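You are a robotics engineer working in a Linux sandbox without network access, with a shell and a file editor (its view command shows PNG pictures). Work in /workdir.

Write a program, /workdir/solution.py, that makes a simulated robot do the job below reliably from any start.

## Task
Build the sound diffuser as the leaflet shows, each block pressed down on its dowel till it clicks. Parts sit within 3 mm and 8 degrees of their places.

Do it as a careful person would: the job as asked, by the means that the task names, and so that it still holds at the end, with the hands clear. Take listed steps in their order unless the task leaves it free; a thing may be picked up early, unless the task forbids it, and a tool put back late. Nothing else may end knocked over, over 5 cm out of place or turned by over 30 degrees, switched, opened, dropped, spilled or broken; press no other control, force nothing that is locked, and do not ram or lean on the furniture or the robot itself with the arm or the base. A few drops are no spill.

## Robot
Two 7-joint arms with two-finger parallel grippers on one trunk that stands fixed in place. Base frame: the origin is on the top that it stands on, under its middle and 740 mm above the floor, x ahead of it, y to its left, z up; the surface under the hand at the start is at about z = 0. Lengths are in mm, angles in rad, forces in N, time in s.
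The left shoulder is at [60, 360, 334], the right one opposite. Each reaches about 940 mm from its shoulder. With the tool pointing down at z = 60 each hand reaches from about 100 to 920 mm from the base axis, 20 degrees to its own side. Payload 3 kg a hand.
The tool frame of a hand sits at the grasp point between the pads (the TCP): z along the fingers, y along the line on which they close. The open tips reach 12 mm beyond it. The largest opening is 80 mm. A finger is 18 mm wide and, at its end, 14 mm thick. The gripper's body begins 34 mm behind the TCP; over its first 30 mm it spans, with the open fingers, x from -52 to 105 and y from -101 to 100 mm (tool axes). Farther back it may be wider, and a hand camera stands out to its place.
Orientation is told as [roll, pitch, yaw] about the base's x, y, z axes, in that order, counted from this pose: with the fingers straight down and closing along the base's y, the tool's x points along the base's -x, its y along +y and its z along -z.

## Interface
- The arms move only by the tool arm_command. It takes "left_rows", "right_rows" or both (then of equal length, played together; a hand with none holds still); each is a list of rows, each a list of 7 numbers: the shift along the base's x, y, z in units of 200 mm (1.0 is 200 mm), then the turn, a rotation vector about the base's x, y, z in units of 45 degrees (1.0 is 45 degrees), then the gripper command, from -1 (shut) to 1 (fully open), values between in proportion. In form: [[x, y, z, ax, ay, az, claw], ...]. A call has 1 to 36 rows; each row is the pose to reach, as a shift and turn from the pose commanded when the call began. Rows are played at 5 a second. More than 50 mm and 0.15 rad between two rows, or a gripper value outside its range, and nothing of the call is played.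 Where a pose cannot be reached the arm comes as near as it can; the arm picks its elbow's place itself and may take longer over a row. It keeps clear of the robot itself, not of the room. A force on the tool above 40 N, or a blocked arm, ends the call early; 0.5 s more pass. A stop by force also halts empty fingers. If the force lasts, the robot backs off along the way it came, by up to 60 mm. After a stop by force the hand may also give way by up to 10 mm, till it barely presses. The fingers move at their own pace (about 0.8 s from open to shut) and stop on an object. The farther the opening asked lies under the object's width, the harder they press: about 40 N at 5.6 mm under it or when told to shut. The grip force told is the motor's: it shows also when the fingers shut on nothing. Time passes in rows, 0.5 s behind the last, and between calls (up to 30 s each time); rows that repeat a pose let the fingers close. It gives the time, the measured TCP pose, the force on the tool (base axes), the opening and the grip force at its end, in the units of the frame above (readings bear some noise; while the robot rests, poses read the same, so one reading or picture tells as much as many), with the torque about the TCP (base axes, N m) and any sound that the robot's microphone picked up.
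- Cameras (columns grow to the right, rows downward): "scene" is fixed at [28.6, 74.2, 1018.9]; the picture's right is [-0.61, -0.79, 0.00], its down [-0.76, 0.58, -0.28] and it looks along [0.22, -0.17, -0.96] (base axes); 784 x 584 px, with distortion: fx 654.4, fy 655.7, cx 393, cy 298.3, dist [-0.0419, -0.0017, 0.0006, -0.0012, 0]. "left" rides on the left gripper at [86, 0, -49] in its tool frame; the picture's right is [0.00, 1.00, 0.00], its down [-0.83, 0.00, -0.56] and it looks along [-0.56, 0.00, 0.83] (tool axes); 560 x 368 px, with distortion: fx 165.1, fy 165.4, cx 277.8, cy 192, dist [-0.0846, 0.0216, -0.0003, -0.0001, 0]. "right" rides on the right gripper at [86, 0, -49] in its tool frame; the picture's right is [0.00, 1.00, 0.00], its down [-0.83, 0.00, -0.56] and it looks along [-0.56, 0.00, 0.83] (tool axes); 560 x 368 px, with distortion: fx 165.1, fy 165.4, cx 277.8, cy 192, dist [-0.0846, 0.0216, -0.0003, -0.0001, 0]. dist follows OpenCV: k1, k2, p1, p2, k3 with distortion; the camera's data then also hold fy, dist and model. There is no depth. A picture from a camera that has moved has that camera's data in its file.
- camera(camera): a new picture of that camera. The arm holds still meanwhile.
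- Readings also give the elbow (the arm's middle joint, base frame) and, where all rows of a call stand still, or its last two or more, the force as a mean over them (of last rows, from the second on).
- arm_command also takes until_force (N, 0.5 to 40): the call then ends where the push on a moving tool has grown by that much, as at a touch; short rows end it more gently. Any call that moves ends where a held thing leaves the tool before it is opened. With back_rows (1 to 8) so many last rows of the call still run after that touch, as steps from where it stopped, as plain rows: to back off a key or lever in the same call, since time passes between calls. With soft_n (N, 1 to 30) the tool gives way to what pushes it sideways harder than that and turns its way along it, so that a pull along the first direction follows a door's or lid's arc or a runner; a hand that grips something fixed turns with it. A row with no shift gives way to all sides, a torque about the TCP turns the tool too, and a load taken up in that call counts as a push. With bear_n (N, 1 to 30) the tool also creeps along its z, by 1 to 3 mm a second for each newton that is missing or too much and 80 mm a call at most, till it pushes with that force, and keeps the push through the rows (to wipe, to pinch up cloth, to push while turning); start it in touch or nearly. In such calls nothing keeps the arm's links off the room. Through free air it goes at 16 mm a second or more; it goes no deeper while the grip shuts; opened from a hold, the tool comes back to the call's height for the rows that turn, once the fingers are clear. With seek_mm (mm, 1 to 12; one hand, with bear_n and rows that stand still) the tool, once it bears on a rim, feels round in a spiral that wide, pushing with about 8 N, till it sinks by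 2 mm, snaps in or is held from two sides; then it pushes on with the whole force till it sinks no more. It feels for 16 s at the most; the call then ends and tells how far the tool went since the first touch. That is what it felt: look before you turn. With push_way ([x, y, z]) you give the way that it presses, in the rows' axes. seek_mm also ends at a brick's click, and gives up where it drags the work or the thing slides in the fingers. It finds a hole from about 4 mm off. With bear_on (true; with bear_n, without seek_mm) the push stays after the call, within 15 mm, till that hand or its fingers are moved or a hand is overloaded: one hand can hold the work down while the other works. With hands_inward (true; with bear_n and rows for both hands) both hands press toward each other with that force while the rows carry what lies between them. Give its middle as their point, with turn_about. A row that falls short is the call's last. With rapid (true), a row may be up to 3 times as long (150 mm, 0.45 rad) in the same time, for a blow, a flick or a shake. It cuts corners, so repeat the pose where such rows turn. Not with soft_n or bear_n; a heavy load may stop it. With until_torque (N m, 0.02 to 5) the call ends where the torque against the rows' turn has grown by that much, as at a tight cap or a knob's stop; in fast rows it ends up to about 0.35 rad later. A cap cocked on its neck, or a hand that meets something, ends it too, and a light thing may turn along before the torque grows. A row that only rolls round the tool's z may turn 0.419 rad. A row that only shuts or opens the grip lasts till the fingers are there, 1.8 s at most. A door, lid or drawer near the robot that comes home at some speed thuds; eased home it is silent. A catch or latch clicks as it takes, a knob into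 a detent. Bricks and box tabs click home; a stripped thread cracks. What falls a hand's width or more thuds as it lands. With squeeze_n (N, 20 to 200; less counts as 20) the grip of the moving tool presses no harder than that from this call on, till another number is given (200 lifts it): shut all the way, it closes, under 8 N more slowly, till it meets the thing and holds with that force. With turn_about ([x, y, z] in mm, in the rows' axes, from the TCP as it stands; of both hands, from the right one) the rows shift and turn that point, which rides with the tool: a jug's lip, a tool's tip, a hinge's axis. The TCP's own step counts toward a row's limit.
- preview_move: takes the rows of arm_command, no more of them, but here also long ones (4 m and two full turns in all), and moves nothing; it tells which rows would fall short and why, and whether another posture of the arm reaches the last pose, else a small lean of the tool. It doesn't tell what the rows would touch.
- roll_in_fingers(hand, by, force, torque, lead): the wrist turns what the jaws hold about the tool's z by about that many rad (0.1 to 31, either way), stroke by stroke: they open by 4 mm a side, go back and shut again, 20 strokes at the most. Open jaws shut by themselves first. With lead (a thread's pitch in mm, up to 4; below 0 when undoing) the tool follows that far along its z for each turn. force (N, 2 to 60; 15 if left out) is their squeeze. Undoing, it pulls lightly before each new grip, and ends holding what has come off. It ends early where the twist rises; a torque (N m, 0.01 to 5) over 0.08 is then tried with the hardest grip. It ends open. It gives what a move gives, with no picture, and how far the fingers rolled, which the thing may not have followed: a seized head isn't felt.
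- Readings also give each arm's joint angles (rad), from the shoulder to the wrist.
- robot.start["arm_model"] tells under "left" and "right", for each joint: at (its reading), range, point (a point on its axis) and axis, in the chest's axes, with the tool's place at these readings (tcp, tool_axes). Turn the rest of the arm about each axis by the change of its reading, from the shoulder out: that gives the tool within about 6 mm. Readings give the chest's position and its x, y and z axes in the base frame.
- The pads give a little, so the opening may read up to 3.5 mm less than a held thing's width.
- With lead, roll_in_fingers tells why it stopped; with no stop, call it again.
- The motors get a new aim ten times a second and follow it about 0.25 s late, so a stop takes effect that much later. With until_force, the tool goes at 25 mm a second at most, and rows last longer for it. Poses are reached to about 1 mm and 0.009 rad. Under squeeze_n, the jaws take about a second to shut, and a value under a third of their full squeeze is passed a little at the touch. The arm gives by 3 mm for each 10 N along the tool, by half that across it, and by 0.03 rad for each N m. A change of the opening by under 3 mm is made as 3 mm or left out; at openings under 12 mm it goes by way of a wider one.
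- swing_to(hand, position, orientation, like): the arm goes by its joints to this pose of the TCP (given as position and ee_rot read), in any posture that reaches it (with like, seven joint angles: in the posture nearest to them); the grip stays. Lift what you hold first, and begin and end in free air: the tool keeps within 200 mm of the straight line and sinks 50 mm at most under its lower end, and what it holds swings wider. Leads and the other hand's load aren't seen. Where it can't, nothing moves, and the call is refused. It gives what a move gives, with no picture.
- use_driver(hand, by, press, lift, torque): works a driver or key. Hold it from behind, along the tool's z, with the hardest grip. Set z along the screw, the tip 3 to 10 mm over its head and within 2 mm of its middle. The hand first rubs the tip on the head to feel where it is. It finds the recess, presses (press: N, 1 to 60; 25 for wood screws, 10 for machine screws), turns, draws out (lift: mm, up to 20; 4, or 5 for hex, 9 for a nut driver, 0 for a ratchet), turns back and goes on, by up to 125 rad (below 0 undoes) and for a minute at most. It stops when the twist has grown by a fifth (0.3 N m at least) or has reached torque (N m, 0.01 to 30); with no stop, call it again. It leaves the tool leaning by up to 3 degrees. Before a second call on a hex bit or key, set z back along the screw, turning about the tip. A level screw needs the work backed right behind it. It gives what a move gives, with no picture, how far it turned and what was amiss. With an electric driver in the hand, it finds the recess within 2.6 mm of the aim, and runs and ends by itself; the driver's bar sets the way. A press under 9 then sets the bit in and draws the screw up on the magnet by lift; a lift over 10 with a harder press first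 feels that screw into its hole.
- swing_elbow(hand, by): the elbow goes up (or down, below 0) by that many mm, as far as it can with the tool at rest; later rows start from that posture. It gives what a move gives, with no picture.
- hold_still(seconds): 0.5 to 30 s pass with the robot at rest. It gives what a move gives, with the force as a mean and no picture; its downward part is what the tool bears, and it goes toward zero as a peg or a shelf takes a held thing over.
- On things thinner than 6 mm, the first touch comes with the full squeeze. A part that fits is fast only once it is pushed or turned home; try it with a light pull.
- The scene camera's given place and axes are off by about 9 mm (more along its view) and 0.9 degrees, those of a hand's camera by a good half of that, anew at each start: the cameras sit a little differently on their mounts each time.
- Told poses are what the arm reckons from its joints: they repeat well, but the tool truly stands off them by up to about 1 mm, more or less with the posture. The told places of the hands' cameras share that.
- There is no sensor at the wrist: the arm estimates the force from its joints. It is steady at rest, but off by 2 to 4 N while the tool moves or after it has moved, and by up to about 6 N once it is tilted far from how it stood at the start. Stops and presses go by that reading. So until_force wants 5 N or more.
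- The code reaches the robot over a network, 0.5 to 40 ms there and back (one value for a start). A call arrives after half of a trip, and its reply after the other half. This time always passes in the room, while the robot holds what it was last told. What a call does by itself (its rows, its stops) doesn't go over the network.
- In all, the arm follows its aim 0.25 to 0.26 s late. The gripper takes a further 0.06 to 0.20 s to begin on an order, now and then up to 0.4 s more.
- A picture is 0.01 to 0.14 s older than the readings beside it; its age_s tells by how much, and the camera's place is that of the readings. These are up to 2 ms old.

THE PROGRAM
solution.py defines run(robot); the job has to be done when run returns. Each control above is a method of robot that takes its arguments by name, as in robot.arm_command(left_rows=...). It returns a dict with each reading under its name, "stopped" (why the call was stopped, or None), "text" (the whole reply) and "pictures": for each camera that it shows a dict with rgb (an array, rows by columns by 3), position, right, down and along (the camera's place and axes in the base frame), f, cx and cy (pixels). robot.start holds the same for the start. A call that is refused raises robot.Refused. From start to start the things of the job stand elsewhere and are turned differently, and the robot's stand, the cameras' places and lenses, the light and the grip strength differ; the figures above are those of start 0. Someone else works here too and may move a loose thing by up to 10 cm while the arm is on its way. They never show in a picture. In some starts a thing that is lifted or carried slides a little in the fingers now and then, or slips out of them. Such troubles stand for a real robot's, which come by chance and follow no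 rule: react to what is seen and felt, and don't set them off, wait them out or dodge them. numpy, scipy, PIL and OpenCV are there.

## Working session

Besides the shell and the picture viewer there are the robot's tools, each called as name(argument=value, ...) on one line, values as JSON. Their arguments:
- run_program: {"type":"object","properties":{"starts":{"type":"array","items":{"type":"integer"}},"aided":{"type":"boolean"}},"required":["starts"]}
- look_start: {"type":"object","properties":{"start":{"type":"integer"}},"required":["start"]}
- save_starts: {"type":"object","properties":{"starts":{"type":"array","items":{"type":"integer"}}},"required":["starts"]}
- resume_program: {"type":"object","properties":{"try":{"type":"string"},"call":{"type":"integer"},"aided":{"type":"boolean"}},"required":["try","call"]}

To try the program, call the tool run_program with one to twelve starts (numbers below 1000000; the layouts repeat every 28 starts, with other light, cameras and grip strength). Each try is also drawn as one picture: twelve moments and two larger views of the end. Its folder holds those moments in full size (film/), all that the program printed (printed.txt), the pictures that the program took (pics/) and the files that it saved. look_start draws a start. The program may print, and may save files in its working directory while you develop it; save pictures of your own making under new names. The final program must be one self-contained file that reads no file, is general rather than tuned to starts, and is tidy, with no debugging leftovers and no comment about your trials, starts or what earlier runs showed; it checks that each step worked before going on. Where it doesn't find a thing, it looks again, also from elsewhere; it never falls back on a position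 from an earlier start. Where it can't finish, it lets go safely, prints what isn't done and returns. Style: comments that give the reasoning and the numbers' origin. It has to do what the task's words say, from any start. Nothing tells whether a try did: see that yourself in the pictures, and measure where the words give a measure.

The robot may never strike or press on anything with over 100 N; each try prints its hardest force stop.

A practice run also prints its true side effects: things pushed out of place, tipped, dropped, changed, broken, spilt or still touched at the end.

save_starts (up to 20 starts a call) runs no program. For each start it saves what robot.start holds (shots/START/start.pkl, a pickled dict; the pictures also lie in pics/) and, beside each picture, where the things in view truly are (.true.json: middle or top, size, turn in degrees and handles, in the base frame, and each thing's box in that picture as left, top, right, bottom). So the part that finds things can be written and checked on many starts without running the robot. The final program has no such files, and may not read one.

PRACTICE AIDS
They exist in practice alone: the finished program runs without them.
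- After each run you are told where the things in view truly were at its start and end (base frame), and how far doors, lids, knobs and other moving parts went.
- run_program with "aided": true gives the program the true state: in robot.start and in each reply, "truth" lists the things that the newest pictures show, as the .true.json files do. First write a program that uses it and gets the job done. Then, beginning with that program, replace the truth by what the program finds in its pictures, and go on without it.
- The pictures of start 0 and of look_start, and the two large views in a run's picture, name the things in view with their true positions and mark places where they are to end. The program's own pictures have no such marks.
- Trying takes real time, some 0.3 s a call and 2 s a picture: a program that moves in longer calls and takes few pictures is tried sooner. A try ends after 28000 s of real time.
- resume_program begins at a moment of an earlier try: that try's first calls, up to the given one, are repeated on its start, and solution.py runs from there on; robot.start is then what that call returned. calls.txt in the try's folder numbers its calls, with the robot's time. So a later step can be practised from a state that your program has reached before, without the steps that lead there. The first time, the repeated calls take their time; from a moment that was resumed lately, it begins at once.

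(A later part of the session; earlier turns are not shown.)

```bash
cd /workdir/src; cat c_arm.py d_plan.py
```

```text
# ---------------------------------------------------------------------------------------- arms

class Arm:
    """One arm: its moves in terms of poses, its camera, and what it can reach."""

    def __init__(self, robot, name):
        self.robot, self.name, self.side = robot, name, 1 if name == 'left' else -1
        self.reply, self.calibration = robot.start, Calibration()
        model = robot.start['arm_model'][name]
        chest, chest_axes = np.array(robot.start['chest position']), np.array(robot.start['chest axes']).T
        self.model_angles, self.limits = np.array(model['at']), np.array(model['range']).T
        self.pivots = np.array(model['point']) @ chest_axes.T + chest
        self.hinges = unit(np.array(model['axis']) @ chest_axes.T)
        self.tcp, self.tool = chest_axes @ model['tcp'] + chest, chest_axes @ np.array(model['tool_axes']).T
        self.shoulder = self.pivots[0]
        self.pose = np.zeros(6)     # the pose last commanded
        self.pose = self.measured()
        self.opening = 80.0         # the opening last commanded; 0 while the fingers hold a block
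        self.clicked = False        # whether a click was heard since this was last reset
        self.facing = None          # while the arm is parked, the bearing of the work that it is parked for

    def read(self, key):
        return np.array(self.reply[f'{self.name}_{key}'], float)

    def measured(self):
        angles = Rotation.from_euler('xyz', self.read('ee_rot')).as_euler('ZXY')
        return np.r_[self.read('position'), self.pose[3:] + wrap(angles - self.pose[3:])]

    def rows(self, poses):
        turns = Rotation.from_matrix(tool_axes(poses) @ tool_axes(self.pose).T).as_rotvec()
        # Beyond half a turn the shortest rotation vector jumps to the other side; keep it with the yaw instead.
        past = (turns[:, 2] * (poses[:, 3] - self.pose[3]) < 0) & (np.abs(poses[:, 3] - self.pose[3]) > 2)
        turns[past] -= 2 * np.pi * unit(turns[past])
        rows = np.c_[(poses[:, :3] - self.pose[:3]) / 200, turns / (np.pi / 4), np.full(len(poses), self.opening / 40 - 1)]
        return {f'{self.name}_rows': rows.tolist()}

    def play(self, poses, **options):
        """One call of arm_command; returns whether it ran to its end."""
        self.reply = self.robot.arm_command(**self.rows(poses), **options)
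        self.clicked |= any(line.startswith('heard') and 'snap' in line for line in self.reply['text'].splitlines())
        stopped, at = self.reply['stopped'], self.measured()
        if not stopped and 'out of reach' not in self.reply['text'] and 'bear_n' not in options:
            self.pose = poses[-1]
            return True
        if stopped and "row's line" in stopped:     # the robot's aim stays on the path, level with the tool
            path = spaced([self.pose, *poses], 0.1, 0.002)
            at = path[np.linalg.norm((path - at) * [1, 1, 1, 100, 100, 100], axis=1).argmin()]
        self.pose = at
        return False

    def move(self, *waypoints, step=40.0, **options):
        """Go through the waypoints; each is repeated once, since the arm lags a row behind and would cut corners."""
        path = [self.pose] + [pose for pose in waypoints for _ in range(2)]
        poses = spaced(path[:-1], step, 0.13)
        return all(self.play(poses[first:first + 36], **options) for first in range(0, len(poses), 36))

    def travel(self, *waypoints):
        """A move through free air, which nothing should stop."""
        if not self.move(*waypoints):
            raise Trouble(f'the {self.name} hand stopped on its way ({self.reply["stopped"] or "out of reach"})')

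    def rise(self, height):
        """Straight up to that height of the TCP; going up from anywhere is safe, as nothing overhangs."""
        if height > self.pose[2]:
            self.travel(self.pose + UP * (height - self.pose[2]))

    def set_opening(self, opening):
        self.opening = opening
        self.play(self.pose[None])

    def swing(self, angles):
        """Go by the joints to about these angles."""
        tcp, axes, _, _ = self.chain(angles[None])
        orientation = Rotation.from_matrix(axes[0] @ DOWN).as_euler('xyz')
        self.reply = self.robot.swing_to(hand=self.name, position=tcp[0].tolist(), orientation=orientation.tolist(),
                                         like=angles.tolist())
        self.pose = self.unwound(self.measured())
        if self.reply['stopped']:
            raise Trouble(f'the {self.name} arm stopped in its swing ({self.reply["stopped"]})')

    def can_follow(self, waypoints):
        """The robot's own word on a path, asked for in coarse rows so that it fits into one call."""
        poses = spaced([self.pose, *waypoints], 200, 0.8)[:36]
        return self.robot.preview_move(**self.rows(poses))['text'].startswith('every row is in reach')

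    def look(self):
        picture = self.robot.camera(camera=self.name)['pictures'][self.name]
        pose = self.measured()
        hand = [part.carried(pose[:3], tool_axes(pose)) for part in gripper(self.read('gripper_width'))]
        return View(picture, self.calibration, hand)

    def chain(self, angles):
        """The tool's places and axes, and the joints' pivots and hinges, for an array of joint angles."""
        axes, origin, pivots, hinges = np.eye(3)[None], np.zeros((len(angles), 3)), [], []
        for pivot, hinge, change in zip(self.pivots, self.hinges, (angles - self.model_angles).T[..., None, None]):
            pivots.append(axes @ pivot + origin)
            hinges.append(np.broadcast_to(axes @ hinge, origin.shape))
            cross = np.cross(np.eye(3), hinge)
            axes = axes @ (np.eye(3) + np.sin(change) * cross + (1 - np.cos(change)) * cross @ cross)
            origin = pivots[-1] - axes @ pivot
        return axes @ self.tcp + origin, axes @ self.tool, np.stack(pivots, 1), np.stack(hinges, 1)

    def bearing(self, poses):
        return np.arctan2(poses[..., 1] - self.shoulder[1], poses[..., 0] - self.shoulder[0])

    def twist(self, poses):
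        """How far the last joint is from the middle of its range, roughly, at these poses."""
        return poses[..., 3] - self.bearing(poses) - self.side * self.limits[:, 6].mean()

    def unwound(self, poses):
        """The same poses with the yaw counted the way that the last joint can turn."""
        poses = np.array(poses, float)
        poses[..., 3] += wrap(self.twist(poses)) - self.twist(poses)
        return poses

    def solve(self, poses):
        """Which poses the arm reaches in its usual posture (elbow up, third joint at rest), and how."""
        wanted, bearing = tool_axes(poses), self.bearing(poses)
        angles = np.stack(np.broadcast_arrays(-self.side * bearing, 0.3, 0, 2.2, 0, 0.7,
                                              self.side * (poses[:, 3] - bearing)), 1)
        for _ in range(20):     # damped least squares, with 300 mm weighing as much as one radian
            tcp, axes, pivots, hinges = self.chain(angles)
            miss = np.c_[(poses[:, :3] - tcp) / 300, Rotation.from_matrix(wanted @ axes.transpose(0, 2, 1)).as_rotvec()]
            slopes = np.concatenate([np.cross(hinges, tcp[:, None] - pivots) / 300, hinges], 2)
            slopes[:, 2] = 0
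            step = slopes @ np.linalg.solve(slopes.transpose(0, 2, 1) @ slopes + 2e-3 * np.eye(6), miss[..., None])
            step = step[..., 0] / np.maximum(1, np.abs(step).max(1) / 0.4)
            angles = np.clip(angles + step, self.limits[0] + 0.04, self.limits[1] - 0.04)
        # With the elbow nearly straight, the model's 6 mm of error decide whether a pose is in reach.
        return (np.linalg.norm(miss, axis=1) < 4e-3) & (angles[:, 3] > 0.45), angles, pivots[:, 4]


# ---------------------------------------------------------------------------------------- planning

# The hand may tilt further with the camera going up (+) than with the camera going down (-). The pairs that
# are a quarter turn apart, such as 55 and -35 degrees, stand a lying block up.
TILTS = np.radians([0, 15, -15, 30, -30, -35, -40, 45, 50, 55, 60])
STEEPEST_PRESS = np.radians(20)     # with more tilt the hand's body would dip among the blocks on the board
MARGIN = 4.0                        # least gap between the hand and anything else; places are known to 1 mm
# The foot and the pole of the scene camera's stand, which is bolted down between the arms.
STAND = [Box([0, 0, 50], [110, 100, 100]), Box([-10, 0, 300], [150, 100, 400])]


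@dataclass(eq=False)
class Grip:
    arm: Arm
    block: Block
    pose: np.ndarray
    width: float        # of the block between the fingers
    opening: float      # of the fingers on their way down
    put_tilt: float     # the tilt at which the block is level again, to be put down
    upright: bool       # whether it then has its hole at the bottom
    cost: float
    blockers: list      # loose blocks that stand in the hand's way

    @property
    def hold(self):
        return self.block.held_at(self.pose)

    @property
    def rank(self):
        """How many more grips it takes after this one till the block can go on its dowel."""
        return 2 if not self.upright else int(abs(self.put_tilt) > STEEPEST_PRESS)

    def poses_over(self, centres, yaws):
        """The tool's poses that hold the block level with its middle at the centres."""
        poses = np.c_[centres, yaws, np.zeros(len(yaws)), np.full(len(yaws), self.put_tilt)]
        poses[:, :3] -= tool_axes(poses) @ self.hold.centre
        return self.arm.unwound(poses)


@dataclass(eq=False)
class Move:
    grip: Grip
    pose: np.ndarray        # of the tool where it lets go
    cell: int = None        # None if the block goes to a free spot
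    way_in: list = None     # the waypoints from above the hand's present place to above the block
    way_on: list = None     # and from there to above its goal


def pose_for(hold, block, near):
    """The tool's pose at which the block in its fingers is just where the given block is."""
    axes = block.axes @ hold.axes.T
    angles = Rotation.from_matrix(axes @ DOWN).as_euler('ZXY')
    return np.r_[block.centre - axes @ hold.centre, near[3:] + wrap(angles - near[3:])]


def raised(pose, parts):
    """The pose lifted, if need be, till the lowest of the parts is at the ceiling."""
    return pose + UP * max(0, CEILING - placed(parts, pose[None]).bottom.min())


class Bench:
    """What is known of the things on the bench, and the moves that are possible among them."""

    def __init__(self, arms):
        self.arms = arms
        self.board = None
        self.leaflet = []       # the sheet as a box, once it is found
        self.blocks = []        # the loose ones
        self.spots = np.zeros((0, 3))
        self.failed = []        # (arm, pose) at which a hand was refused or met something
        self.uneven = []        # boxes where a block that was being put down found no flat place
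        self.missed = []        # places where a listed block wasn't found from close by

    def fixed(self):
        # The board counts up to the middle of its dowels: the fingers' tips pass between their rounded tops.
        board = [self.board.slab(26), *self.board.blocks()] if self.board else []
        return STAND + self.leaflet + board

    def others(self, block):
        return [other for other in self.blocks if other is not block]

    def gaps(self, hands, boxes):
        """The least gap between each hand and each box (hands by boxes)."""
        return np.array([box.gaps(hands).min(1) for box in boxes]).reshape(len(boxes), len(hands.centre)).T

    def within_reach(self, arm, poses):
        """Which poses the arm can take. The robot keeps 40 mm from its own columns, which are 60 mm in radius."""
        good, _, wrists = arm.solve(poses)
        hands = placed(gripper(56) + FITTINGS[:-1], poses)
        wrists = np.stack([wrists] + [poses[:, :3] - back * tool_axes(poses)[..., 2] for back in (130, 200, 250)], 1)
        for owner in self.arms:
            good &= np.linalg.norm((wrists - owner.shoulder)[..., :2], axis=-1).min(1) > 168
            for z in range(0, 400, 30):
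                good &= hands.distance(np.r_[owner.shoulder[:2], z]).min(1) > 103
        for failed_arm, pose in self.failed:
            good &= (failed_arm is not arm) | (np.abs(poses - pose) > [12, 12, 12, 0.1, 0.1, 0.07]).any(1)
        return good

    def open_above(self, arm, poses):
        """Which poses the arm can take, and rise from: the TCP goes up to about 60 mm over the ceiling."""
        high = poses + UP * (CEILING + 60 - poses[:, 2:3])
        return self.within_reach(arm, np.vstack([poses, (poses + high) / 2, high])).reshape(3, -1).all(0)

    def grips(self, block, others, tilts=TILTS):
        """Every way to take the block by two of its sides that only loose blocks could hinder."""
        up = np.abs(block.axes[2]).argmax()
        top = block.axes[:, up] * np.sign(block.axes[2, up])
        grips = []
        for across, sign in itertools.product({0, 1, 2} - {up}, (1, -1)):
            width, closing = 2 * block.half[across], sign * block.axes[:, across]
            if width > 55:
                continue
            ahead = np.cross(closing, top)
            yaw, roll = np.arctan2(-closing[0], closing[1]), np.arcsin(closing[2])
            lean = np.arctan2(*(top @ turn(yaw, roll))[[0, 2]])
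            flip = np.arctan2(-block.axes[:, 2] @ ahead, block.axes[:, 2] @ top)
            length, ways = block.half[3 - up - across], []
            for tilt in tilts:
                # Stand it up if the hand can turn so far; else keep it lying, or lay it down if it is upside down.
                turns = [flip] * (across != 2) + ([0.0] if up != 2 else [np.pi / 2, -np.pi / 2])
                by = next((by for by in turns if TILTS.min() - 0.01 < tilt + by < TILTS.max() + 0.01), None)
                if by is None:
                    continue
                # The pads go 9 mm under the top, or 3 mm where the tips need the room. Along the block they go
                # in the middle or near an end, and for turning it over near the end that will be on top.
                over = abs(by) > 0.1
                shifts = -np.sign(by) * (length - np.array([10, 4])) if over else (0, length - 10, 10 - length)
                dip = placed(gripper(width) + FITTINGS, np.array([[0, 0, PADS * np.cos(tilt + by), 0, 0, tilt + by]])).bottom.min()
                for shift, depth in itertools.product(shifts, (9, 3)):
                    tcp = block.centre + top * (block.half[up] - depth) + ahead * shift + PADS * turn(yaw, roll, tilt + lean)[:, 2]
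                    put_low = dip + (length + abs(shift) if over else 2 * block.half[up] - depth)
                    cost = abs(tilt) * 4 + 1.5 * (depth < 9) + abs(shift) / 6
                    ways.append(([*tcp, yaw, roll, tilt + lean], tilt + by, across != 2 and by == flip, put_low, cost))
            if ways:
                grips += self.clear_grips(block, others, width, *map(np.array, zip(*ways)))
        return sorted(grips, key=lambda grip: grip.cost)

    def clear_grips(self, block, others, width, poses, put_tilts, upright, put_low, costs):
        reach = {arm: self.open_above(arm, arm.unwound(poses)) for arm in self.arms}
        grips = []
        for slack in (16, 8):   # the opening beyond the block's width: ample, or narrow where room is short
            hands = placed(gripper(width + slack) + FITTINGS, poses)
            fixed, loose = self.gaps(hands, self.fixed()).min(1), self.gaps(hands, others)
            low = np.minimum(hands.bottom.min(1), put_low + min(block.bottom, 4))
            clear = (fixed > MARGIN) & (low > min(block.bottom, 4) + MARGIN) & (block.gaps(hands)[:, 4:].min(1) > MARGIN)
            for arm in self.arms:
                for k in np.flatnonzero(clear & reach[arm]):
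                    pose = arm.unwound(poses[k])
                    gap = min([fixed[k], *loose[k][loose[k] > MARGIN]])
                    # Tight gaps cost, and so do parts below 16 mm, which might meet the rim of a tray.
                    cost = (costs[k] + 1.5 * (slack < 16) + max(0, 12 - gap) / 2 + max(0, 16 - low[k]) / 2
                            + abs(arm.twist(pose)) / 2 + np.linalg.norm(pose[:2] - arm.shoulder[:2]) / 300)
                    blockers = [other for other, apart in zip(others, loose[k]) if apart <= MARGIN]
                    grips.append(Grip(arm, block, pose, width, width + slack, put_tilts[k], upright[k], cost, blockers))
        return grips

    def room(self, grip, poses, slack):
        """The hand's least gap where it lets go at these poses; negative where the arm doesn't reach."""
        hands = placed(gripper(grip.width + slack) + FITTINGS, poses)
        gaps = np.minimum(self.gaps(hands, self.fixed() + self.others(grip.block)).min(1), hands.bottom.min(1))
        clear = gaps > MARGIN
        if clear.any():
            gaps[clear] = np.where(self.open_above(grip.arm, poses[clear]), gaps[clear], -1)
        return gaps

    def onto_board(self, grip):
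        """The moves that take the gripped block onto one of its dowels, best first."""
        cells = np.repeat(self.board.open_cells(grip.block.kind), 4)
        yaws = self.board.place[2] + np.arange(len(cells)) * np.pi / 2
        poses = grip.poses_over(np.array([self.board.block(cell).centre for cell in cells]), yaws)
        gaps = self.room(grip, poses, 4)
        costs = (np.abs(poses[:, 3] - grip.pose[3]) + np.abs(grip.arm.twist(poses))) / 2 + np.maximum(0, 7 - gaps)
        costs += np.linalg.norm(poses[:, :2] - grip.pose[:2], axis=1) / 200
        return [Move(grip, poses[k], int(cells[k])) for k in np.argsort(costs) if gaps[k] > MARGIN][:3]

    def onto_spots(self, grip, keep_clear=None):
        """Moves to a free spot from which the block can be taken better; keep_clear is another grip's hand."""
        others = self.others(grip.block)
        level = grip.hold.carried(np.zeros(3), tool_axes(np.r_[0, 0, 0, 0, 0, grip.put_tilt]))
        radius = np.linalg.norm(np.abs(level.axes[:2]) @ level.half)
        spots = self.spots * [1, 1, 0] + [0, 0, level.centre[2] - level.bottom]
        free = np.min([box.distance(spots * [1, 1, 0]) for box in self.fixed() + self.uneven + others], 0) - radius
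        if keep_clear is not None:
            free = np.minimum(free, keep_clear.distance(spots[:, None, None] * [1, 1, 0] + [0, 0, level.top - level.bottom]).min((1, 2)) - radius)
        # Room around a spot counts up to 50 mm, and a tall block wants more towards the board. Near is better, too.
        to_board = self.board.slab().distance(spots * [1, 1, 0])
        order = np.argsort(to_board / 15 - np.minimum(np.minimum(free, to_board - (level.top - level.bottom)), 50))
        tried, moves = [], []
        for spot in spots[order[free[order] > 10]]:
            if len(tried) == 20 or len(moves) > 3:
                break
            if any(np.linalg.norm(spot - earlier) < 40 for earlier in tried):
                continue
            tried.append(spot)
            poses = grip.poses_over(np.tile(spot, (12, 1)), np.arange(12) * np.pi / 6)
            gaps = self.room(grip, poses, 16)
            costs = np.abs(grip.arm.twist(poses)) + np.abs(poses[:, 3] - grip.pose[3]) / 2 + np.maximum(0, 15 - gaps) / 2
            # An upright block should then be free for an upright hand, a lying one for a hand that stands it up.
            tilts, count = (TILTS[:1], 2) if grip.upright else (TILTS[np.abs(TILTS) > 0.5], 8)
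            for k in [k for k in np.argsort(costs) if gaps[k] > MARGIN][:count]:
                there = grip.hold.carried(poses[k, :3], tool_axes(poses[k]))
                onward = [after.cost for after in self.grips(there, others, tilts) if after.upright and not after.blockers]
                if onward:
                    moves.append((len(tried) + costs[k] / 2 + onward[0], Move(grip, poses[k])))
        return [move for _, move in sorted(moves, key=lambda entry: entry[0])][:3]

    def moves(self, blocks, keep_clear=None, depth=2):
        """The moves that bring one of the blocks nearer to the board (or out of a hand's way), best first."""
        grips = [grip for block in blocks for grip in self.grips(block, self.others(block))]
        # A block that needs a second grip anyway goes first, while the board beside it is still low.
        easy = {grip.block for grip in grips if grip.rank == 0}
        free = sorted((grip for grip in grips if not grip.blockers),    # and changing arms takes time
                      key=lambda g: (g.block in easy, g.rank, g.cost + 2 * (g.arm.facing is not None)))
        searched = []
        for grip in free:
            direct = self.onto_board(grip) if grip.rank == 0 and keep_clear is None else []
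            yield from direct
            sort = grip.arm, grip.block, grip.put_tilt, grip.upright
            if searched.count(sort) < 2 and (grip.rank > 0 or keep_clear is not None):
                searched.append(sort)
                yield from self.onto_spots(grip, keep_clear)
        for grip in [grip for grip in free if grip.rank == 0 and grip.put_tilt and keep_clear is None][:4]:
            yield from self.onto_spots(grip)
        cleared = []
        for grip in sorted((grip for grip in grips if grip.blockers and depth), key=lambda g: (len(g.blockers) + g.rank, g.cost)):
            if grip.blockers not in cleared and len(cleared) < 4:
                cleared.append(grip.blockers)
                hand = placed(gripper(grip.opening) + FITTINGS, grip.pose[None])
                yield from self.moves(grip.blockers, hand, depth - 1)

    def route(self, arm, start, goal, parts):
        """Waypoints from above the start to above the goal, or None: straight, or in a bow ahead of the robot."""
        first, last = raised(start, parts), raised(goal, parts)
        for leave, enter in ((0, 0), (0, 270), (270, 0), (270, 270), (0, 370), (370, 0), (370, 270), (270, 370), (370, 370)):
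            bow = [np.r_[x, pose[1:]] for x, pose in ((leave, first), (enter, last)) if x > max(pose[0], 0)]
            if len(bow) < (leave > 0) + (enter > 0):
                continue
            poses = spaced([first, *bow, last], 25, 0.15)
            if (self.gaps(placed(parts, poses), self.fixed() + self.blocks).min() > MARGIN
                    and self.within_reach(arm, poses[2:]).all()):    # where the hand stands, it can stand
                return [first, *bow, last]
        return None
```

```bash
cd /workdir/src; cat e_job.py; cat debug.py; cat mk.sh sub.py
```

```text
# ---------------------------------------------------------------------------------------- the job

# Places of the left hand's camera (x, y, z, yaw and tilt in degrees); the right hand's are their mirror images.
# The overview covers the bench from above, the side views add its near corners from elsewhere.
OVERVIEW = [(340, 330, 390, 0, 25), (290, 0, 420, 0, 25), (290, -130, 380, -60, 20), (170, -60, 340, -90, 10)]
SIDE_VIEWS = [(330, 160, 330, 0, 10), (220, 570, 360, 50, 25)]
# These are counted from the board's middle and face three ways, which sets the mount's error apart.
AROUND_BOARD = [(0, 60, 250, -90, 10), (50, 0, 250, -160, 10), (-40, 0, 240, 0, 0)]
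TOUCH = 10      # N; the force reading is off by up to 6 N while the tool moves
LIKELY = 0.3    # least score of a block in the pictures


class Builder:
    def __init__(self, robot):
        self.robot = robot
        self.arms = [Arm(robot, 'right'), Arm(robot, 'left')]
        self.arm = None     # the arm at work; the other one is parked
        self.bench = Bench(self.arms)
        self.grip = None    # the grip by which a block is held just now
        self.hold = None    # and that block, in the tool frame

    # ---- getting about

    def to_gate(self, arm):
        """The gate between work and parking place is higher than the leaflet and clear of the arm's column."""
        gate = np.array([420, arm.side * 560, 400, arm.side * 0.5, 0, 0])
        arm.opening = 80.0
        if arm.facing is not None:      # by the joints, so that the work begins in the usual posture
            arm.swing(arm.solve(gate[None])[1][0])
            arm.facing = None
        else:
            way = self.bench.route(arm, arm.pose, gate, gripper(80) + FITTINGS) if arm is self.arm else None
            arm.travel(*(way or [arm.pose + UP * max(0, gate[2] - arm.pose[2]), gate]))

    def park(self, arm, work=(260, 0)):
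        """Reach out to the arm's own side, with the shoulder's narrow side towards the other hand's work."""
        if arm.facing is None:
            self.to_gate(arm)
        facing = arm.bearing(np.array(work))
        # The first joint points at the work or away from it, whichever is nearer to the arm's own side. The
        # upper arm leans away from the work, and the third joint turns the forearm out to the side.
        first = wrap(0.7 - arm.side * facing, np.pi) - 0.7
        lean, third = -0.4 * np.cos(first + arm.side * facing), -np.pi / 2 - first
        arm.swing(np.array([first, lean, third, 1.85 - lean * np.cos(third), 0, 1.3, 0]))
        arm.facing = facing
        if arm is self.arm:
            self.arm = None

    def use(self, arm, work=(260, 0)):
        """Give the bench to this arm. The other's shoulder is in the way of work within 260 mm of its column."""
        other = next(other for other in self.arms if other is not arm)
        work = np.array(work[:2])
        if other.facing is None or (np.linalg.norm(work - other.shoulder[:2]) < 260
                                    and abs(other.bearing(work) - other.facing) > 0.3):
            self.park(other, work)
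        if arm is not self.arm:
            self.to_gate(arm)
            self.arm = arm

    def by_turns(self):
        return sorted(self.arms, key=lambda arm: arm is not self.arm)

    def look_from(self, stations, origin=(0, 0)):
        arm, views = self.arm, []
        arm.opening = 80.0
        for x, y, z, yaw, tilt in stations:
            pose = np.array([origin[0] + x, origin[1] + arm.side * y, z, arm.side * np.radians(yaw), 0, np.radians(tilt)])
            pose[:3] -= tool_axes(pose) @ CAMERA
            way = self.bench.route(arm, arm.pose, pose, gripper(80) + FITTINGS)
            if way and arm.can_follow(way):
                arm.travel(*way)
                views.append(arm.look())
        return views

    # ---- finding things

    def get_bearings(self):
        """Calibrate both cameras on the board, read the leaflet and list the blocks."""
        bench, views = self.bench, []
        for arm in self.arms:
            self.use(arm)
            for stations in (OVERVIEW, SIDE_VIEWS + OVERVIEW, OVERVIEW):
                own = self.look_from(stations)[-len(OVERVIEW):]
                count, place = max((find_dowels(view) for view in own[1:]), key=lambda found: found[0])
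                if count > 10:
                    own += self.look_from(AROUND_BOARD, place)
                    place = calibrate(own[1:], place)
                    if place is not None:
                        break
            else:
                raise Trouble('the backboard was not found')
            views += own
        bench.board = Board(place)
        for arm in self.arms[::-1] + [None]:
            leaflet = read_leaflet(views)
            if leaflet and self.suits_dowels(leaflet[0], views):
                break
            if arm is None:
                raise Trouble('the leaflet could not be read')
            self.use(arm)
            views += self.look_from([(x, y, 330, yaw, 25) for x, y, yaw in ((300, 0, -90), (300, -150, -120), (330, 100, -60))])
        bench.board.design, bench.leaflet = leaflet[0], [leaflet[1]]
        self.survey(views)

    def suits_dowels(self, design, views):
        """Whether the cells that the plan leaves empty are just those without a dowel."""
        board = self.bench.board
        dowels = CELLS @ turn(board.place[2]).T + [*board.place[:2], DOWEL_TOP - 1]
        colours = np.array([view.colour(dowels) + 8 for view in views[-len(AROUND_BOARD):] if view.sees(dowels).all()])
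        if not len(colours):
            return True
        warm = np.log(colours[..., 0] / colours[..., 2]).mean(0)
        empty = np.array([kind is None for kind in design])
        return not empty.all() and warm[empty].max(initial=-np.inf) < warm[~empty].min()

    def survey(self, views=()):
        """List the loose blocks anew, with more pictures from other places as long as one is missing."""
        views = list(views)
        if views and self.take_stock(views):
            return
        first, second = self.by_turns()
        stations = [(first, OVERVIEW), (first, SIDE_VIEWS), (second, SIDE_VIEWS + OVERVIEW)]
        for arm, places in stations[bool(views):]:
            self.use(arm)
            views += self.look_from(places)
            if self.take_stock(views):
                return

    def sightings(self, views, kind, known):
        """What may be blocks of this kind, likeliest first; one that still is where it was listed counts for more."""
        found = candidates(views, kind, known)
        for block in found:
            block.score -= 0.15 * sum(np.linalg.norm(block.centre - place) < 15 for place in self.bench.missed)
        for block in [block for block in self.bench.blocks if block.kind == kind]:
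            best = showing(block, views, known)
            if best:
                block = confirmed(block, best, known)
                block.score += 0.2 * (block.score > LIKELY)
            found.append(block)
        return sorted((block for block in found if block.score > LIKELY), key=lambda block: -block.score)

    def take_stock(self, views):
        """Returns whether every block that the plan still needs was found beyond doubt."""
        bench, board = self.bench, self.bench.board
        close = sorted(views, key=lambda view: np.linalg.norm(view.eye[:2] - board.place[:2]))[:3]
        if not board.follow(close, []):
            return False
        seated, blocks = board.blocks(), []
        for kind in reversed(HEIGHT):   # tall ones first, as they hide the low ones
            found = []
            for block in self.sightings(views, kind, seated + blocks) if board.open_cells(kind) else []:
                if all(box.gap(block) > -4 for box in bench.leaflet + seated + blocks + found):
                    found.append(block)
            blocks += found[:len(board.open_cells(kind))]
        for block in blocks:
            for earlier in bench.blocks:    # a block that hasn't moved has its hole where it had it
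                along = earlier.axes[:, 2] @ block.axes[:, 2]
                if np.linalg.norm(earlier.centre - block.centre) < 4 and abs(along) > 0.9:
                    block.sure = min(earlier.sure, 2) * np.sign(along)
            find_hole(block, views, seated + [other for other in blocks if other is not block])
        bench.blocks = blocks
        sheet = bench.leaflet[0]
        columns = np.array([arm.shoulder[:2] for arm in self.arms])
        spots = flat_spots(views, blocks, [board.slab(), *seated, sheet], np.array([*columns, *(box.centre[:2] for box in blocks + [sheet])]))
        bench.spots = spots[np.linalg.norm(spots[:, None, :2] - columns, axis=-1).min(1) > 190]
        return sum(block.score > 0.45 for block in blocks) == sum(len(board.open_cells(kind)) for kind in HEIGHT)

    def find_again(self, block, listed, view):
        """A loose block in a new picture; it is struck off the list if it is gone."""
        found = follow(block, view, self.bench.others(listed) + self.bench.board.blocks())
        if found is None:
            self.bench.missed.append(listed.centre)
            self.bench.blocks = self.bench.others(listed)
        if found is None or np.linalg.norm(found.centre - listed.centre) > 8:
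            raise Trouble(f'a {block.kind} block is no longer where it was')
        return found

    def look_for_hole(self, block):
        """Look at the ends of a lying block till it is clear which of them has the hole."""
        others = self.bench.others(block) + self.bench.board.blocks()
        ends = [block.centre + 160 * end * block.axes[:, 2] for end in (1, -1)]
        for arm, (x, y, _), yaw in itertools.product(self.by_turns(), ends, (0, -90)):
            if block.sure >= 1:
                return
            self.use(arm)
            for view in self.look_from([(x, arm.side * y, 230, yaw, 25)]):
                seen = self.find_again(block, block, view)
                find_hole(seen, [view], others)
                block.axes, block.sure = seen.axes, seen.sure

    # ---- one move

    def checked(self, move):
        """Find the move's waypoints, and ask the robot whether its arm can follow them."""
        grip, arm, route = move.grip, move.grip.arm, self.bench.route
        move.way_on = route(arm, grip.pose, move.pose, gripper(grip.width) + FITTINGS + [grip.hold])
        if move.way_on is None or not self.bench.within_reach(arm, np.array([grip.pose, move.pose])).all():
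            return False
        self.use(arm, grip.pose)
        move.way_in = route(arm, arm.pose, grip.pose, gripper(80) + FITTINGS)
        if move.way_in is None:
            return False
        way = [*move.way_in, grip.pose, move.way_on[0]]
        if arm.can_follow(way + move.way_on[1:] + [move.pose]):
            return True
        self.bench.failed.append((arm, move.pose if arm.can_follow(way) else grip.pose))
        return False

    def pick(self, move):
        """Go down on the block in stages, with a picture at each, since someone may move it meanwhile."""
        grip, arm, bench = move.grip, self.arm, self.bench
        block, hold, pose = grip.block, grip.hold, grip.pose
        arm.opening = grip.opening
        bench.failed.append((arm, pose))    # till it has worked
        arm.travel(*move.way_in)
        over_top = block.top + 10 - placed(gripper(grip.opening)[:4], pose[None]).bottom.min()
        for height in (over_top, 0, None):
            block = self.find_again(block, grip.block, arm.look())
            pose = pose_for(hold, block, pose)
            if height is None:
                break
            arm.travel(pose + UP * (arm.pose[2] - pose[2]))
            if not arm.move(pose + UP * height, step=5, until_force=TOUCH) and arm.pose[2] > pose[2] + 2.5:
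                raise Trouble(f'the hand met something on its way down to a {block.kind} block')
        if np.linalg.norm(pose[:2] - arm.pose[:2]) > 3.5:
            raise Trouble(f'a {block.kind} block moved between the fingers')
        arm.set_opening(0)
        if abs(arm.read('gripper_width') + 0.5 - grip.width) > 1.5:     # the pads give by about half a millimetre
            arm.set_opening(grip.opening)
            raise Trouble(f'the fingers did not close squarely on a {block.kind} block')
        # The fingers centre the block and square it up; only its place along the pads is left to chance.
        hold.centre = block.held_at(arm.measured()).centre * [1, 0, 1]
        self.grip, self.hold = grip, hold
        bench.blocks.remove(grip.block)
        bench.failed.pop()

    def held_block(self):
        pose = self.arm.measured()
        return self.hold.carried(pose[:3], tool_axes(pose))

    def check_hold(self):
        """Take a picture and measure how the block sits in the fingers, where it may slide or swivel."""
        if self.arm.read('gripper_width') < self.grip.width - 10:
            raise Trouble(f'a {self.hold.kind} block slipped out of the fingers')
        view, pose = self.arm.look(), self.arm.measured()
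        found = follow_held(self.held_block(), view, pose)
        if found.score > LIKELY:
            self.hold = found.held_at(pose)
        return view

    def let_go(self, opening):
        """Open, and rise clear. Returns the block as it should now stand."""
        block = self.held_block()
        self.arm.set_opening(opening)
        self.grip = self.hold = None
        self.arm.rise(raised(self.arm.pose, gripper(80) + FITTINGS)[2])
        return block

    def put_down(self, move):
        arm, bench = self.arm, self.bench
        target = move.grip.hold.carried(move.pose[:3], tool_axes(move.pose))
        bench.failed.append((arm, move.pose))   # till it has worked
        clear = arm.move(move.pose + UP * 30, step=5, until_force=TOUCH)
        self.check_hold()
        pose = pose_for(self.hold, target, move.pose)
        if clear:   # the last leg aims below the bench and ends at the touch
            arm.travel(pose + UP * (arm.pose[2] - pose[2]))
            arm.move(pose - UP * 8, step=2.5, until_force=TOUCH)
        if not -6 < self.held_block().bottom < 8:   # a tray's floor is at 4 mm, its rim at 12
            bench.uneven.append(target)
            raise Trouble(f'a {target.kind} block found no flat place to stand')
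        bench.failed.pop()
        target.centre = self.let_go(move.grip.width + 16).centre
        bench.blocks.append(target)
        bench.blocks[-1] = self.find_again(target, target, arm.look())

    def aim(self, move):
        """The tool's pose with the block on its seat, from one picture of both the block and the board."""
        board = self.bench.board
        view, before = self.check_hold(), board.block(move.cell)
        # The pads must bear on the block's sides with more than half their 18 mm, or the push would twist it out.
        pads = (PADS * UP[:3] - self.hold.centre) @ self.hold.axes
        if pads[2] > self.hold.half[2] - 1 or np.abs(pads[:2]).max() > 12.5:
            raise Trouble(f'a {self.hold.kind} block has slid too far in the fingers to be pressed')
        seen, seat = board.follow([view], self.bench.blocks + [self.held_block()]), board.block(move.cell)
        if not seen or np.linalg.norm(seat.centre - before.centre) > 18:
            raise Trouble('the board is no longer where it was')
        sideways = move.grip.hold.carried(move.pose[:3], tool_axes(move.pose)).axes[:, 0] @ seat.axes
        seat.axes = seat.axes @ turn(np.round(np.arctan2(sideways[1], sideways[0]) / (np.pi / 2)) * np.pi / 2)
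        # Blur makes the block look slimmer, and so half a pixel farther from the camera than it is.
        seat.centre += 0.7 * turn(move.pose[3])[:, 0]
        return pose_for(self.hold, seat, move.pose)

    def push(self, force):
        """Push straight down up to that force. Returns how far the block then stands above the board."""
        self.arm.move(self.arm.pose - UP * (self.held_block().bottom - BOARD_TOP + 14), step=2.5, until_force=force)
        return self.held_block().bottom - BOARD_TOP

    def insert(self, move):
        """Lower the block between its neighbours onto the dowel, and press till it clicks."""
        arm, board = self.arm, self.bench.board
        dowel = DOWEL_TOP - BOARD_TOP
        way = [np.r_[0.7 * away, height + past, 0, 0, 0] for height, away in board.rims(move.cell) for past in (5, -3)]
        way += [UP * (dowel + 5), UP * -4]
        self.bench.failed.append((arm, move.pose))  # till it has worked
        seat = self.aim(move)
        arm.travel(seat + way[0] + UP * (arm.pose[2] - seat[2] - way[0][2]))
        arm.move(seat + way[0] + 3 * UP, step=5, until_force=TOUCH)
        arm.clicked = False
        for attempt in range(7):
            # If it didn't go in, the aim is off by more than the picture shows: try round about.
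            seat = self.aim(move) + np.r_[0.8 * RING[3 * attempt % 8] * (attempt > 0), 0, 0, 0]
            arm.travel(seat + way[0])
            arm.move(*(seat + offset for offset in way[1:]), step=2.5, until_force=12)
            short = self.held_block().bottom - BOARD_TOP
            if short > dowel + 4 and attempt > 1:       # again on a neighbour's rim: feel for the gap
                arm.play(np.tile(arm.pose, (3, 1)), bear_n=14, seek_mm=3, push_way=[0, 0, -1])
                short = self.push(12)
            if 5 < short < dowel + 4:                   # on the dowel's chamfer it may just need another push
                short = self.push(16)
            if 5 < short < dowel + 4:                   # on its tip: feel for the hole
                arm.play(np.tile(arm.pose, (3, 1)), bear_n=16, seek_mm=3, push_way=[0, 0, -1])
                short = self.held_block().bottom - BOARD_TOP
            for force in (26, 34):                      # the catch takes at 20 to 30 N
                if short <= 5 and not arm.clicked:
                    self.push(force)
            if arm.clicked:
                break
            arm.rise(seat[2] + way[0][2])
        else:
            raise Trouble(f'a {self.hold.kind} block would not go down on its dowel')
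        self.bench.failed.pop()
        block = self.let_go(move.grip.width + 4)
        board.seated.add(move.cell)
        view = arm.look()
        board.follow([view], self.bench.blocks)
        if not self.is_seated(move.cell, [view]):
            board.seated.remove(move.cell)
            raise Trouble(f'a {block.kind} block is not on its dowel after the click')

    def is_seated(self, cell, views):
        """Whether the pictures show the cell's block within the 3 mm and 8 degrees that the task allows."""
        board = self.bench.board
        block = board.block(cell)
        others = [board.block(other) for other in board.seated - {cell}] + self.bench.blocks
        found = refine(block, views, others, (1, 1, 1, 1e-3, 1e-3, 0.03))
        return (found.score > LIKELY and np.linalg.norm(found.centre - block.centre) < 3
                and found.axes[:, 0] @ block.axes[:, 0] > np.cos(np.radians(8)))

    def carry(self, move):
        self.arm.travel(*move.way_on)
        if move.cell is None:
            self.put_down(move)
        else:
            self.insert(move)

    def clear_hand(self, at_once=False):
        """After trouble: rise, and put down what the fingers may still hold, on a free spot or at once."""
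        arm = self.arm
        if self.grip and arm.read('gripper_width') < self.grip.width - 10:
            self.grip = self.hold = None
        if not self.grip:
            arm.rise(raised(arm.pose, gripper(80) + FITTINGS)[2])
            return
        parts = gripper(self.grip.width) + FITTINGS + [self.hold]
        arm.rise(raised(arm.pose, parts)[2])
        for move in self.bench.onto_spots(self.grip) * (not at_once):
            move.way_on = self.bench.route(arm, arm.pose, move.pose, parts)
            if move.way_on and arm.can_follow([*move.way_on, move.pose]):
                self.carry(move)
                return
        arm.move(arm.pose - UP * self.held_block().bottom, step=3, until_force=TOUCH)
        self.let_go(self.grip.width + 8)

    # ---- the whole

    def advance(self, kind):
        blocks = [block for block in self.bench.blocks if block.kind == kind]
        for block in blocks:
            if abs(block.axes[2, 2]) < 0.5:
                self.look_for_hole(block)
        moves = self.bench.moves(blocks)
        move = next(filter(self.checked, itertools.islice(moves, 150)), None)
        if move is None:
            self.bench.failed.clear()
            raise Trouble(f'no {kind} block can be taken')
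        self.pick(move)
        self.carry(move)

    def build(self):
        self.get_bearings()
        board, troubles, upset = self.bench.board, 0, False
        for _ in range(80):     # 18 blocks, a few second grips, and ample spare
            kind = next((kind for kind in HEIGHT if board.open_cells(kind)), None)
            if kind is None:
                return
            try:
                if upset:
                    self.clear_hand()
                    self.survey()
                    upset = False
                before = len(board.seated)
                self.advance(kind)
                troubles *= len(board.seated) == before
            except (Trouble, self.robot.Refused) as trouble:
                print(f'{trouble}; looking again')
                troubles, upset = troubles + 1, True
                if troubles == 8:
                    break
        raise Trouble(f'the {kind} blocks could not all be put on')

    def finish(self):
        """Let go, look the work over and take the hands clear. Returns the cells that lack their block."""
        board, views = self.bench.board, []
        for attempt in range(4):
            try:
                if self.arm:
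                    self.clear_hand(at_once=attempt > 1)
                    if board and board.design:
                        views = self.look_from([(0, 0, 330, 0, 10), (0, 0, 330, -90, 10)], board.place)
                    self.park(self.arm)
            except (Trouble, self.robot.Refused) as trouble:
                print(trouble)
        if not board or not board.design:
            return None
        if views:
            board.follow(views, [])
        return [cell for cell, kind in enumerate(board.design)
                if kind and (cell not in board.seated or views and not self.is_seated(cell, views))]


def run(robot):
    builder = Builder(robot)
    try:
        builder.build()
    except (Trouble, robot.Refused) as trouble:
        print(f'Stopping: {trouble}.')
    lacking = builder.finish()
    if lacking is None:
        print('Not done: no block is on the board.')
    elif lacking:
        design = builder.bench.board.design
        print('Not done:', ', '.join(f'{design[cell]} block in row {cell // 5 + 1}, column {cell % 5 + 1}' for cell in lacking))
    else:
        print('Done: every block has clicked onto its dowel.')


# ======== development logging
import pickle as _pk, time as _tm, copy as _cp, sys as _sys, traceback as _tb
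np.set_printoptions(precision=2, suppress=True, linewidth=200)
_LOG, _PICS, _B = open('trace.txt', 'w'), [], [None]
def _p(*a): print(*a, file=_LOG, flush=True)
def _wrap(cls, name, after):
    f = getattr(cls, name)
    def g(self, *a, **k):
        t = _tm.process_time(); r = f(self, *a, **k); after(self, r, _tm.process_time() - t, *a, **k); return r
    setattr(cls, name, g)
def _play(s, r, t, poses, **k):
    extra = [l for l in s.reply['text'].split('\n') if l.startswith('heard') or 'reach' in l or 'went since' in l]
    _p('   %6.1f %s' % (s.reply['time'], s.name[0]), len(poses), poses[-1], k or '', 'err', (s.measured() - poses[-1])[:4] * [1, 1, 1, 57.3], 'F', s.read('contact_force'), 'w', s.read('gripper_width'), (s.reply['stopped'] or '')[11:90].replace('the force on the tool changed by as much as was asked; the c', 'F').replace(' hand', ''), extra or '')
_wrap(Arm, 'play', _play)
_wrap(Arm, 'swing', lambda s, r, t, a: _p('   swing', s.name, a, s.read('joint angles'), s.reply['stopped']))
def _look(s):
    r = s.robot.camera(camera=s.name); picture = r['pictures'][s.name]; pose = s.measured(); b = _B[0]
    _PICS.append(dict(pic=picture, pose=pose, width=float(s.read('gripper_width')), arm=s.name, cal=s.calibration, truth=r.get('truth'), by=_sys._getframe(1).f_code.co_name, up=_sys._getframe(2).f_code.co_name,
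                      board=_cp.deepcopy(b.bench.board), blocks=_cp.deepcopy(b.bench.blocks), hold=_cp.deepcopy(b.hold), leaflet=b.bench.leaflet, spots=b.bench.spots, time=s.reply['time']))
    _p('   pic', len(_PICS) - 1, _PICS[-1]['by'])
    return View(picture, s.calibration, [part.carried(pose[:3], tool_axes(pose)) for part in gripper(s.read('gripper_width'))])
Arm.look = _look
def _can(s, waypoints):
    t = s.robot.preview_move(**s.rows(spaced([s.pose, *waypoints], 200, 0.8)[:36]))['text']
    if not t.startswith('every'): _p('   PREVIEW', s.name, np.array(waypoints).round(2).tolist(), s.read('joint angles'), t[25:200])
    return t.startswith('every row is in reach')
Arm.can_follow = _can
_lg = Builder.let_go
def _let(s, opening):
    if s.arm.clicked and opening < 45:
        b = s.held_block(); v = s.arm.look(); ax = tool_axes(s.arm.measured()); bd = _cp.deepcopy(s.bench.board)
        f = _refine(b, [v], [], (1, 0.7, 1, 0.003, 0.008, 0.003), ax); _bf(bd, [v], s.bench.blocks + [f]); c = _M[0].cell
        flat = turn(s.arm.pose[3]) @ DOWN
        _p('  BIAS', s.arm.name, b.kind, 'tilt %.2f' % s.arm.pose[5], 'kin', (b.centre - bd.block(c).centre) @ flat, 'pic', (f.centre - bd.block(c).centre) @ flat, '%.2f' % f.score)
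    return _lg(s, opening)
Builder.let_go = _let; _bf = Board.follow; _M = [None]
_follow = follow
def follow(block, view, others):
    r = _follow(block, view, others)
    if r is None: _p('  follow GONE', block.kind, block.centre)
    else: _p('  follow', r.kind, r.centre, 'd', r.centre - block.centre, 'score %.2f sure %.1f' % (r.score, r.sure), 'hidden' * (r is block))
    return r
_held = Block.held_at
def _hold(s, r, t): _p('  hold', s.hold.centre, 'pitch %.2f' % np.degrees(wrap(np.arctan2(*s.hold.axes[[0, 2], int(np.abs(s.hold.axes[1]).argmin())]), np.pi / 2)), 'score %.2f' % s.hold.score)
_last = [0]; _refine = refine
def refine(*a, **k):
    r = _refine(*a, **k); _last[0] = r.score; return r
_wrap(Builder, 'check_hold', _hold)
_wrap(Board, 'search', lambda s, r, t, v, m, reach, n: _p('  search', reach, r[0] * [1, 1, 57.3], '%.2f %.1fs' % (r[1], t)))
_wrap(Board, 'follow', lambda s, r, t, *a: _p('  board', s.place * [1, 1, 57.3], r, '%.1fs' % t))
_wrap(Builder, 'is_seated', lambda s, r, t, c, v: _p('  seated', c, r, '%.2f' % _last[0]))
_wrap(Builder, 'take_stock', lambda s, r, t, v: _p('STOCK', r, len(v), '%.0fs' % t, ' '.join('%s(%d,%d,%d)%s%.2f/%.1f' % (b.kind[0], *b.centre, '' if b.axes[2, 2] > .9 else 'L' if b.axes[2, 2] > -.9 else 'U', b.score, b.sure) for b in s.bench.blocks)))
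_pick = Builder.pick; _T = [0]
def _pk2(s, m):
    _M[0] = m; g = m.grip; _p('MOVE', g.arm.name, g.block.kind, g.block.centre, g.pose, g.opening, '->', m.cell, m.pose, 'cost %.1f' % g.cost, 'cpu %.0f' % _tm.process_time()); return _pick(s, m)
Builder.pick = _pk2
_init = Builder.__init__
def _i(s, r): _B[0] = s; _init(s, r)
Builder.__init__ = _i
_ti = Trouble.__init__
def _t(s, *a): _p('TROUBLE', *a); _ti(s, *a)
Trouble.__init__ = _t
_run = run
def run(robot):
    try: _run(robot)
    finally: _pk.dump(_flat(_PICS), open('pics.pkl', 'wb'))
def _flat(o):
    if isinstance(o, (Box, Board, Calibration)): return {'__': type(o).__name__, **_flat(vars(o))}
    if isinstance(o, dict): return {k: _flat(v) for k, v in o.items()}
    if isinstance(o, list): return [_flat(v) for v in o]
    return o
#!/bin/sh
cd /workdir/src
cat a_geometry.py b_vision.py c_arm.py d_plan.py e_job.py > ../dev/main.py
if [ "$1" = final ]; then cp ../dev/main.py ../solution.py; else cat ../dev/main.py debug.py > ../solution.py; fi
python -m pyflakes ../dev/main.py 2>/dev/null
python -c "import ast;ast.parse(open('/workdir/solution.py').read())"
def sub(p,*pairs):
    p='/workdir/src/'+p; s=open(p).read()
    for a,b in zip(pairs[::2],pairs[1::2]):
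        assert s.count(a)==1,(s.count(a),a)
        s=s.replace(a,b)
    open(p,'w').write(s)
```

```bash
cd /workdir/src; sed -n 118,270p b_vision.py
```

```text
        step = np.zeros(len(x))
        for scale in reach * np.array([0.8, 0.5, 0.35, 0.25, 0.25]):    # stray edges count less and less
            weighted = slopes.T * strength / (1 + ((miss + slopes @ step) / scale) ** 2) ** 2
            step = np.linalg.solve(weighted @ slopes + np.eye(len(x)), -weighted @ miss - x)
        x += step
    agreement = strength * np.exp(-0.5 * (misses(x) / 0.6) ** 2)
    return start + x * spread, agreement.sum() / max(len(agreement), 20)


# ---------------------------------------------------------------------------------------- blocks

def likeness(view, points, kind):
    """From 0 to 1: whether the view shows that kind of wood at the points.

    Ratios between the channels, taken relative to the grey backboard, hardly change with light or shade.
    """
    tone = (view.colour(points) + 3) / view.calibration.board_colour
    red, yellow = np.log(tone[..., 0] / tone[..., 1]), np.log(tone[..., 1] / tone[..., 2])
    if kind == 'pale':
        return ramp(red, 0.12, 0.18) * ramp(red, 0.44, 0.36) * ramp(yellow, 0.19, 0.26)
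    if kind == 'honey':
        return ramp(red, 0.32, 0.4) * ramp(red, 0.9, 0.75) * ramp(yellow, 0.24, 0.34)
    if kind == 'red':
        return ramp(red, 0.32, 0.45) * ramp(yellow - 0.15 * red, 0.22, 0.12)
    light = tone[..., 1] - 0.25 * view.steepness(points)    # seen from straight above, the varnish mirrors the lamps
    return ramp(red, -0.05, 0.08) * ramp(red, 0.55, 0.35) * ramp(yellow, 0.4, 0.2) * ramp(light, 0.8, 0.6)


def wood(block, views, others):
    """The share of the block's uppermost face that shows its kind of wood."""
    lid = block.lid()
    skin = np.array(list(itertools.product(*[np.linspace(4 - h, h - 4, 5) if h else [0] for h in lid.half])))
    skin = lid.centre + skin @ lid.axes.T
    shades = np.concatenate([likeness(view, skin[view.sees(skin, others)], block.kind) for view in views])
    return shades.sum() / max(len(shades), 1)


def refine(block, views, others, spread, frame=np.eye(3), reaches=(3, 2, 1.5)):
    """The block fitted to the pictures; spread is how far it may shift along and turn about the frame's axes."""
    points, ways = Box([0, 0, 0], 2 * block.half, block.axes).edges()

    def moved(numbers):
        return block.centre + frame @ numbers[:3], cv2.Rodrigues(frame @ numbers[3:])[0]

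    def model(numbers):
        centre, spin = moved(numbers)
        return centre + points @ spin.T, ways @ spin.T, [Box(centre, 2 * block.half, spin @ block.axes), *others]

    numbers, agreement = fit(views, model, np.zeros(6), spread, reaches)
    centre, spin = moved(numbers)
    return Block(block.kind, centre, spin @ block.axes, agreement, block.sure)


def scan(block, views, others, shifts, spins):
    """The block moved by that one of the shifts and spins (rotation vectors) that suits the pictures best."""
    points, ways = block.edges(7)
    spins = Rotation.from_rotvec(spins).as_matrix()
    turned = spins.transpose(0, 2, 1)[:, None]
    total = np.zeros((len(spins), len(shifts)))
    for view in views:
        shown = view.sees(points, [block, *others])
        moved = block.centre + shifts[:, None] + (points[shown] - block.centre) @ turned
        total += view.support(moved, ways[shown] @ turned).sum(-1)
    spin, shift = np.unravel_index(total.argmax(), total.shape)
    return Block(block.kind, block.centre + shifts[shift], spins[spin] @ block.axes, sure=block.sure)


def confirmed(block, views, others):
    """A resting block, which may shift and spin but not lean, fitted and scored by both its edges and its colour."""
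    block = refine(block, views, others, (5, 5, 2, 1e-3, 1e-3, 0.15))
    block.score *= wood(block, views, others)
    return block


def showing(block, views, others):
    """Up to four views that show enough of the block's uppermost face, those from straight above first."""
    outline = block.lid().edges()[0]
    views = [view for view in views if view.sees(outline, others).mean() > 0.35]
    return sorted(views, key=lambda view: -view.steepness(block.centre))[:4]


def follow(block, view, others):
    """A resting block in a new picture: where it was, unless it fits clearly better nearby; None if it is gone."""
    if not showing(block, [view], others):
        return block
    shifts, spins = grid(-14, 15, -14, 15, 0, 2.0).reshape(-1, 3), np.outer(np.arange(-4, 5) * 0.08, [0, 0, 1])
    spread = (3, 3, 1.5, 1e-3, 1e-3, 0.1)
    stayed, moved = (refine(b, [view], others, spread) for b in (block, scan(block, [view], others, shifts, spins)))
    found = moved if moved.score > max(stayed.score + 0.1, 0.45) else stayed
    # In the hand's shadow the edges may be faint; then the colour has to tell.
    return found if found.score > 0.35 or found.score > 0.2 and wood(found, [view], others) > 0.5 else None


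def follow_held(block, view, pose):
    """A held block in a new picture: as it was, unless it fits clearly better slid down or swivelled on the pads."""
    axes = tool_axes(pose)
    closing, pads = axes[:, 1], pose[:3] + PADS * axes[:, 2]
    shifts = grid(-4.5, 5, -15, 5, 0, 1.5).reshape(-1, 3) @ [np.cross(closing, UP[:3]), UP[:3], closing]
    slides = []
    for spin in Rotation.from_rotvec(np.outer(np.arange(-3, 4) * 0.1, closing)).as_matrix():
        swivelled = block.carried(pads - spin @ pads, spin)
        guess = scan(swivelled, [view], [], shifts, np.outer([-0.033, 0, 0.033], closing))
        slides.append(refine(guess, [view], [], (2, 0.7, 2, 0.003, 0.04, 0.003), axes))
    stayed = refine(block, [view], [], (1.5, 0.7, 1.5, 0.003, 0.015, 0.003), axes)
    slid = max(slides, key=lambda slide: slide.score)
    return slid if slid.score > stayed.score + 0.08 else stayed


def candidates(views, kind, known):
    """Blocks of one kind, upright or lying, best first: patches of its colour at the height of its top."""
    found = []
    for tilt, tall in ((0, HEIGHT[kind]), (np.pi / 2, SIDE)):
        plane = grid(*BENCH, tall + 2, 4.0)     # trays are 4 mm thick, so halfway between tray and bench
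        weights = np.array([view.sees(plane) * view.steepness(plane) for view in views])
        votes = np.array([likeness(view, plane, kind) for view in views])
        # Only where the colour shows at all is it worth asking what the known blocks hide.
        likely = cv2.dilate(np.uint8((weights * votes).sum(0) > 0.2 * weights.sum(0) + 0.01), np.ones((7, 7))) > 0
        for view, weight in zip(views, weights):
            weight[likely] *= view.sees(plane[likely], known)
        vote = cv2.GaussianBlur(np.float32((weights * votes).sum(0) / (weights.sum(0) + 0.05)), (0, 0), 2.0)
        peaks = np.argwhere((vote == cv2.dilate(vote, np.ones((7, 7)))) & (vote > 0.4))
        shifts, yaws = grid(-12, 13, -12, 13, 0, 3.0).reshape(-1, 1, 3), np.arange(0, np.pi / 2 + tilt, 0.13)
        points, ways = Block(kind, [0, 0, -tall / 2], turn(0, 0, tilt)).lid().edges(7)
        turned = turn(yaws).transpose(0, 2, 1)[:, None]
        for i, j in sorted(peaks, key=lambda peak: -vote[tuple(peak)])[:30]:
            best = [views[k] for k in np.argsort(-weights[:, i, j])[:4] if weights[k, i, j] > 0.05]
            if not best or any(box.distance(plane[i, j] - [0, 0, 10]) == 0 for box in known):
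                continue
            support = sum(view.support(plane[i, j] + shifts + points @ turned, ways @ turned) for view in best).mean(-1)
            yaw, shift = np.unravel_index(support.argmax(), support.shape)
            if support.max() > 0.12 * len(best):
                centre = plane[i, j] + shifts[shift, 0] - [0, 0, tall / 2]
                found.append(confirmed(Block(kind, centre, turn(yaws[yaw], 0, tilt)), best, known))
    return sorted(found, key=lambda block: -block.score)


RING = np.array([[np.cos(angle), np.sin(angle), 0] for angle in np.arange(8) * np.pi / 4])


def find_hole(block, views, others):
    """Weigh the block's two ends, a dark middle against a plain face, and turn its axes to suit."""
    for view, end in itertools.product(views, (1, -1)):
        middle = block.centre + end * block.half[2] * block.axes[:, 2]
        points = middle + np.vstack([1.5 * RING, 10 * RING]) @ block.axes.T    # within and around the 8 mm hole
        facing, distance = end * block.axes[:, 2] @ unit(view.eye - middle), np.linalg.norm(view.eye - middle)
        shaded = end * block.axes[2, 2] > 0.5 and distance < 230    # so near, the camera's shadow looks like a hole
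        if facing > 0.25 and not shaded and view.sees(points, others).all():
            light = view.colour(points).sum(1) + 15
            contrast = 1 - light[:8].mean() / np.median(light[8:])
            pixels = facing * (view.focus[0] * 4 / distance) ** 2
            block.sure -= end * min(1, pixels / 5) * np.clip((contrast - 0.1) / 0.06, -1, 2)
    if block.sure < 0:
        block.axes, block.sure = block.axes * [1, -1, -1], -block.sure
```

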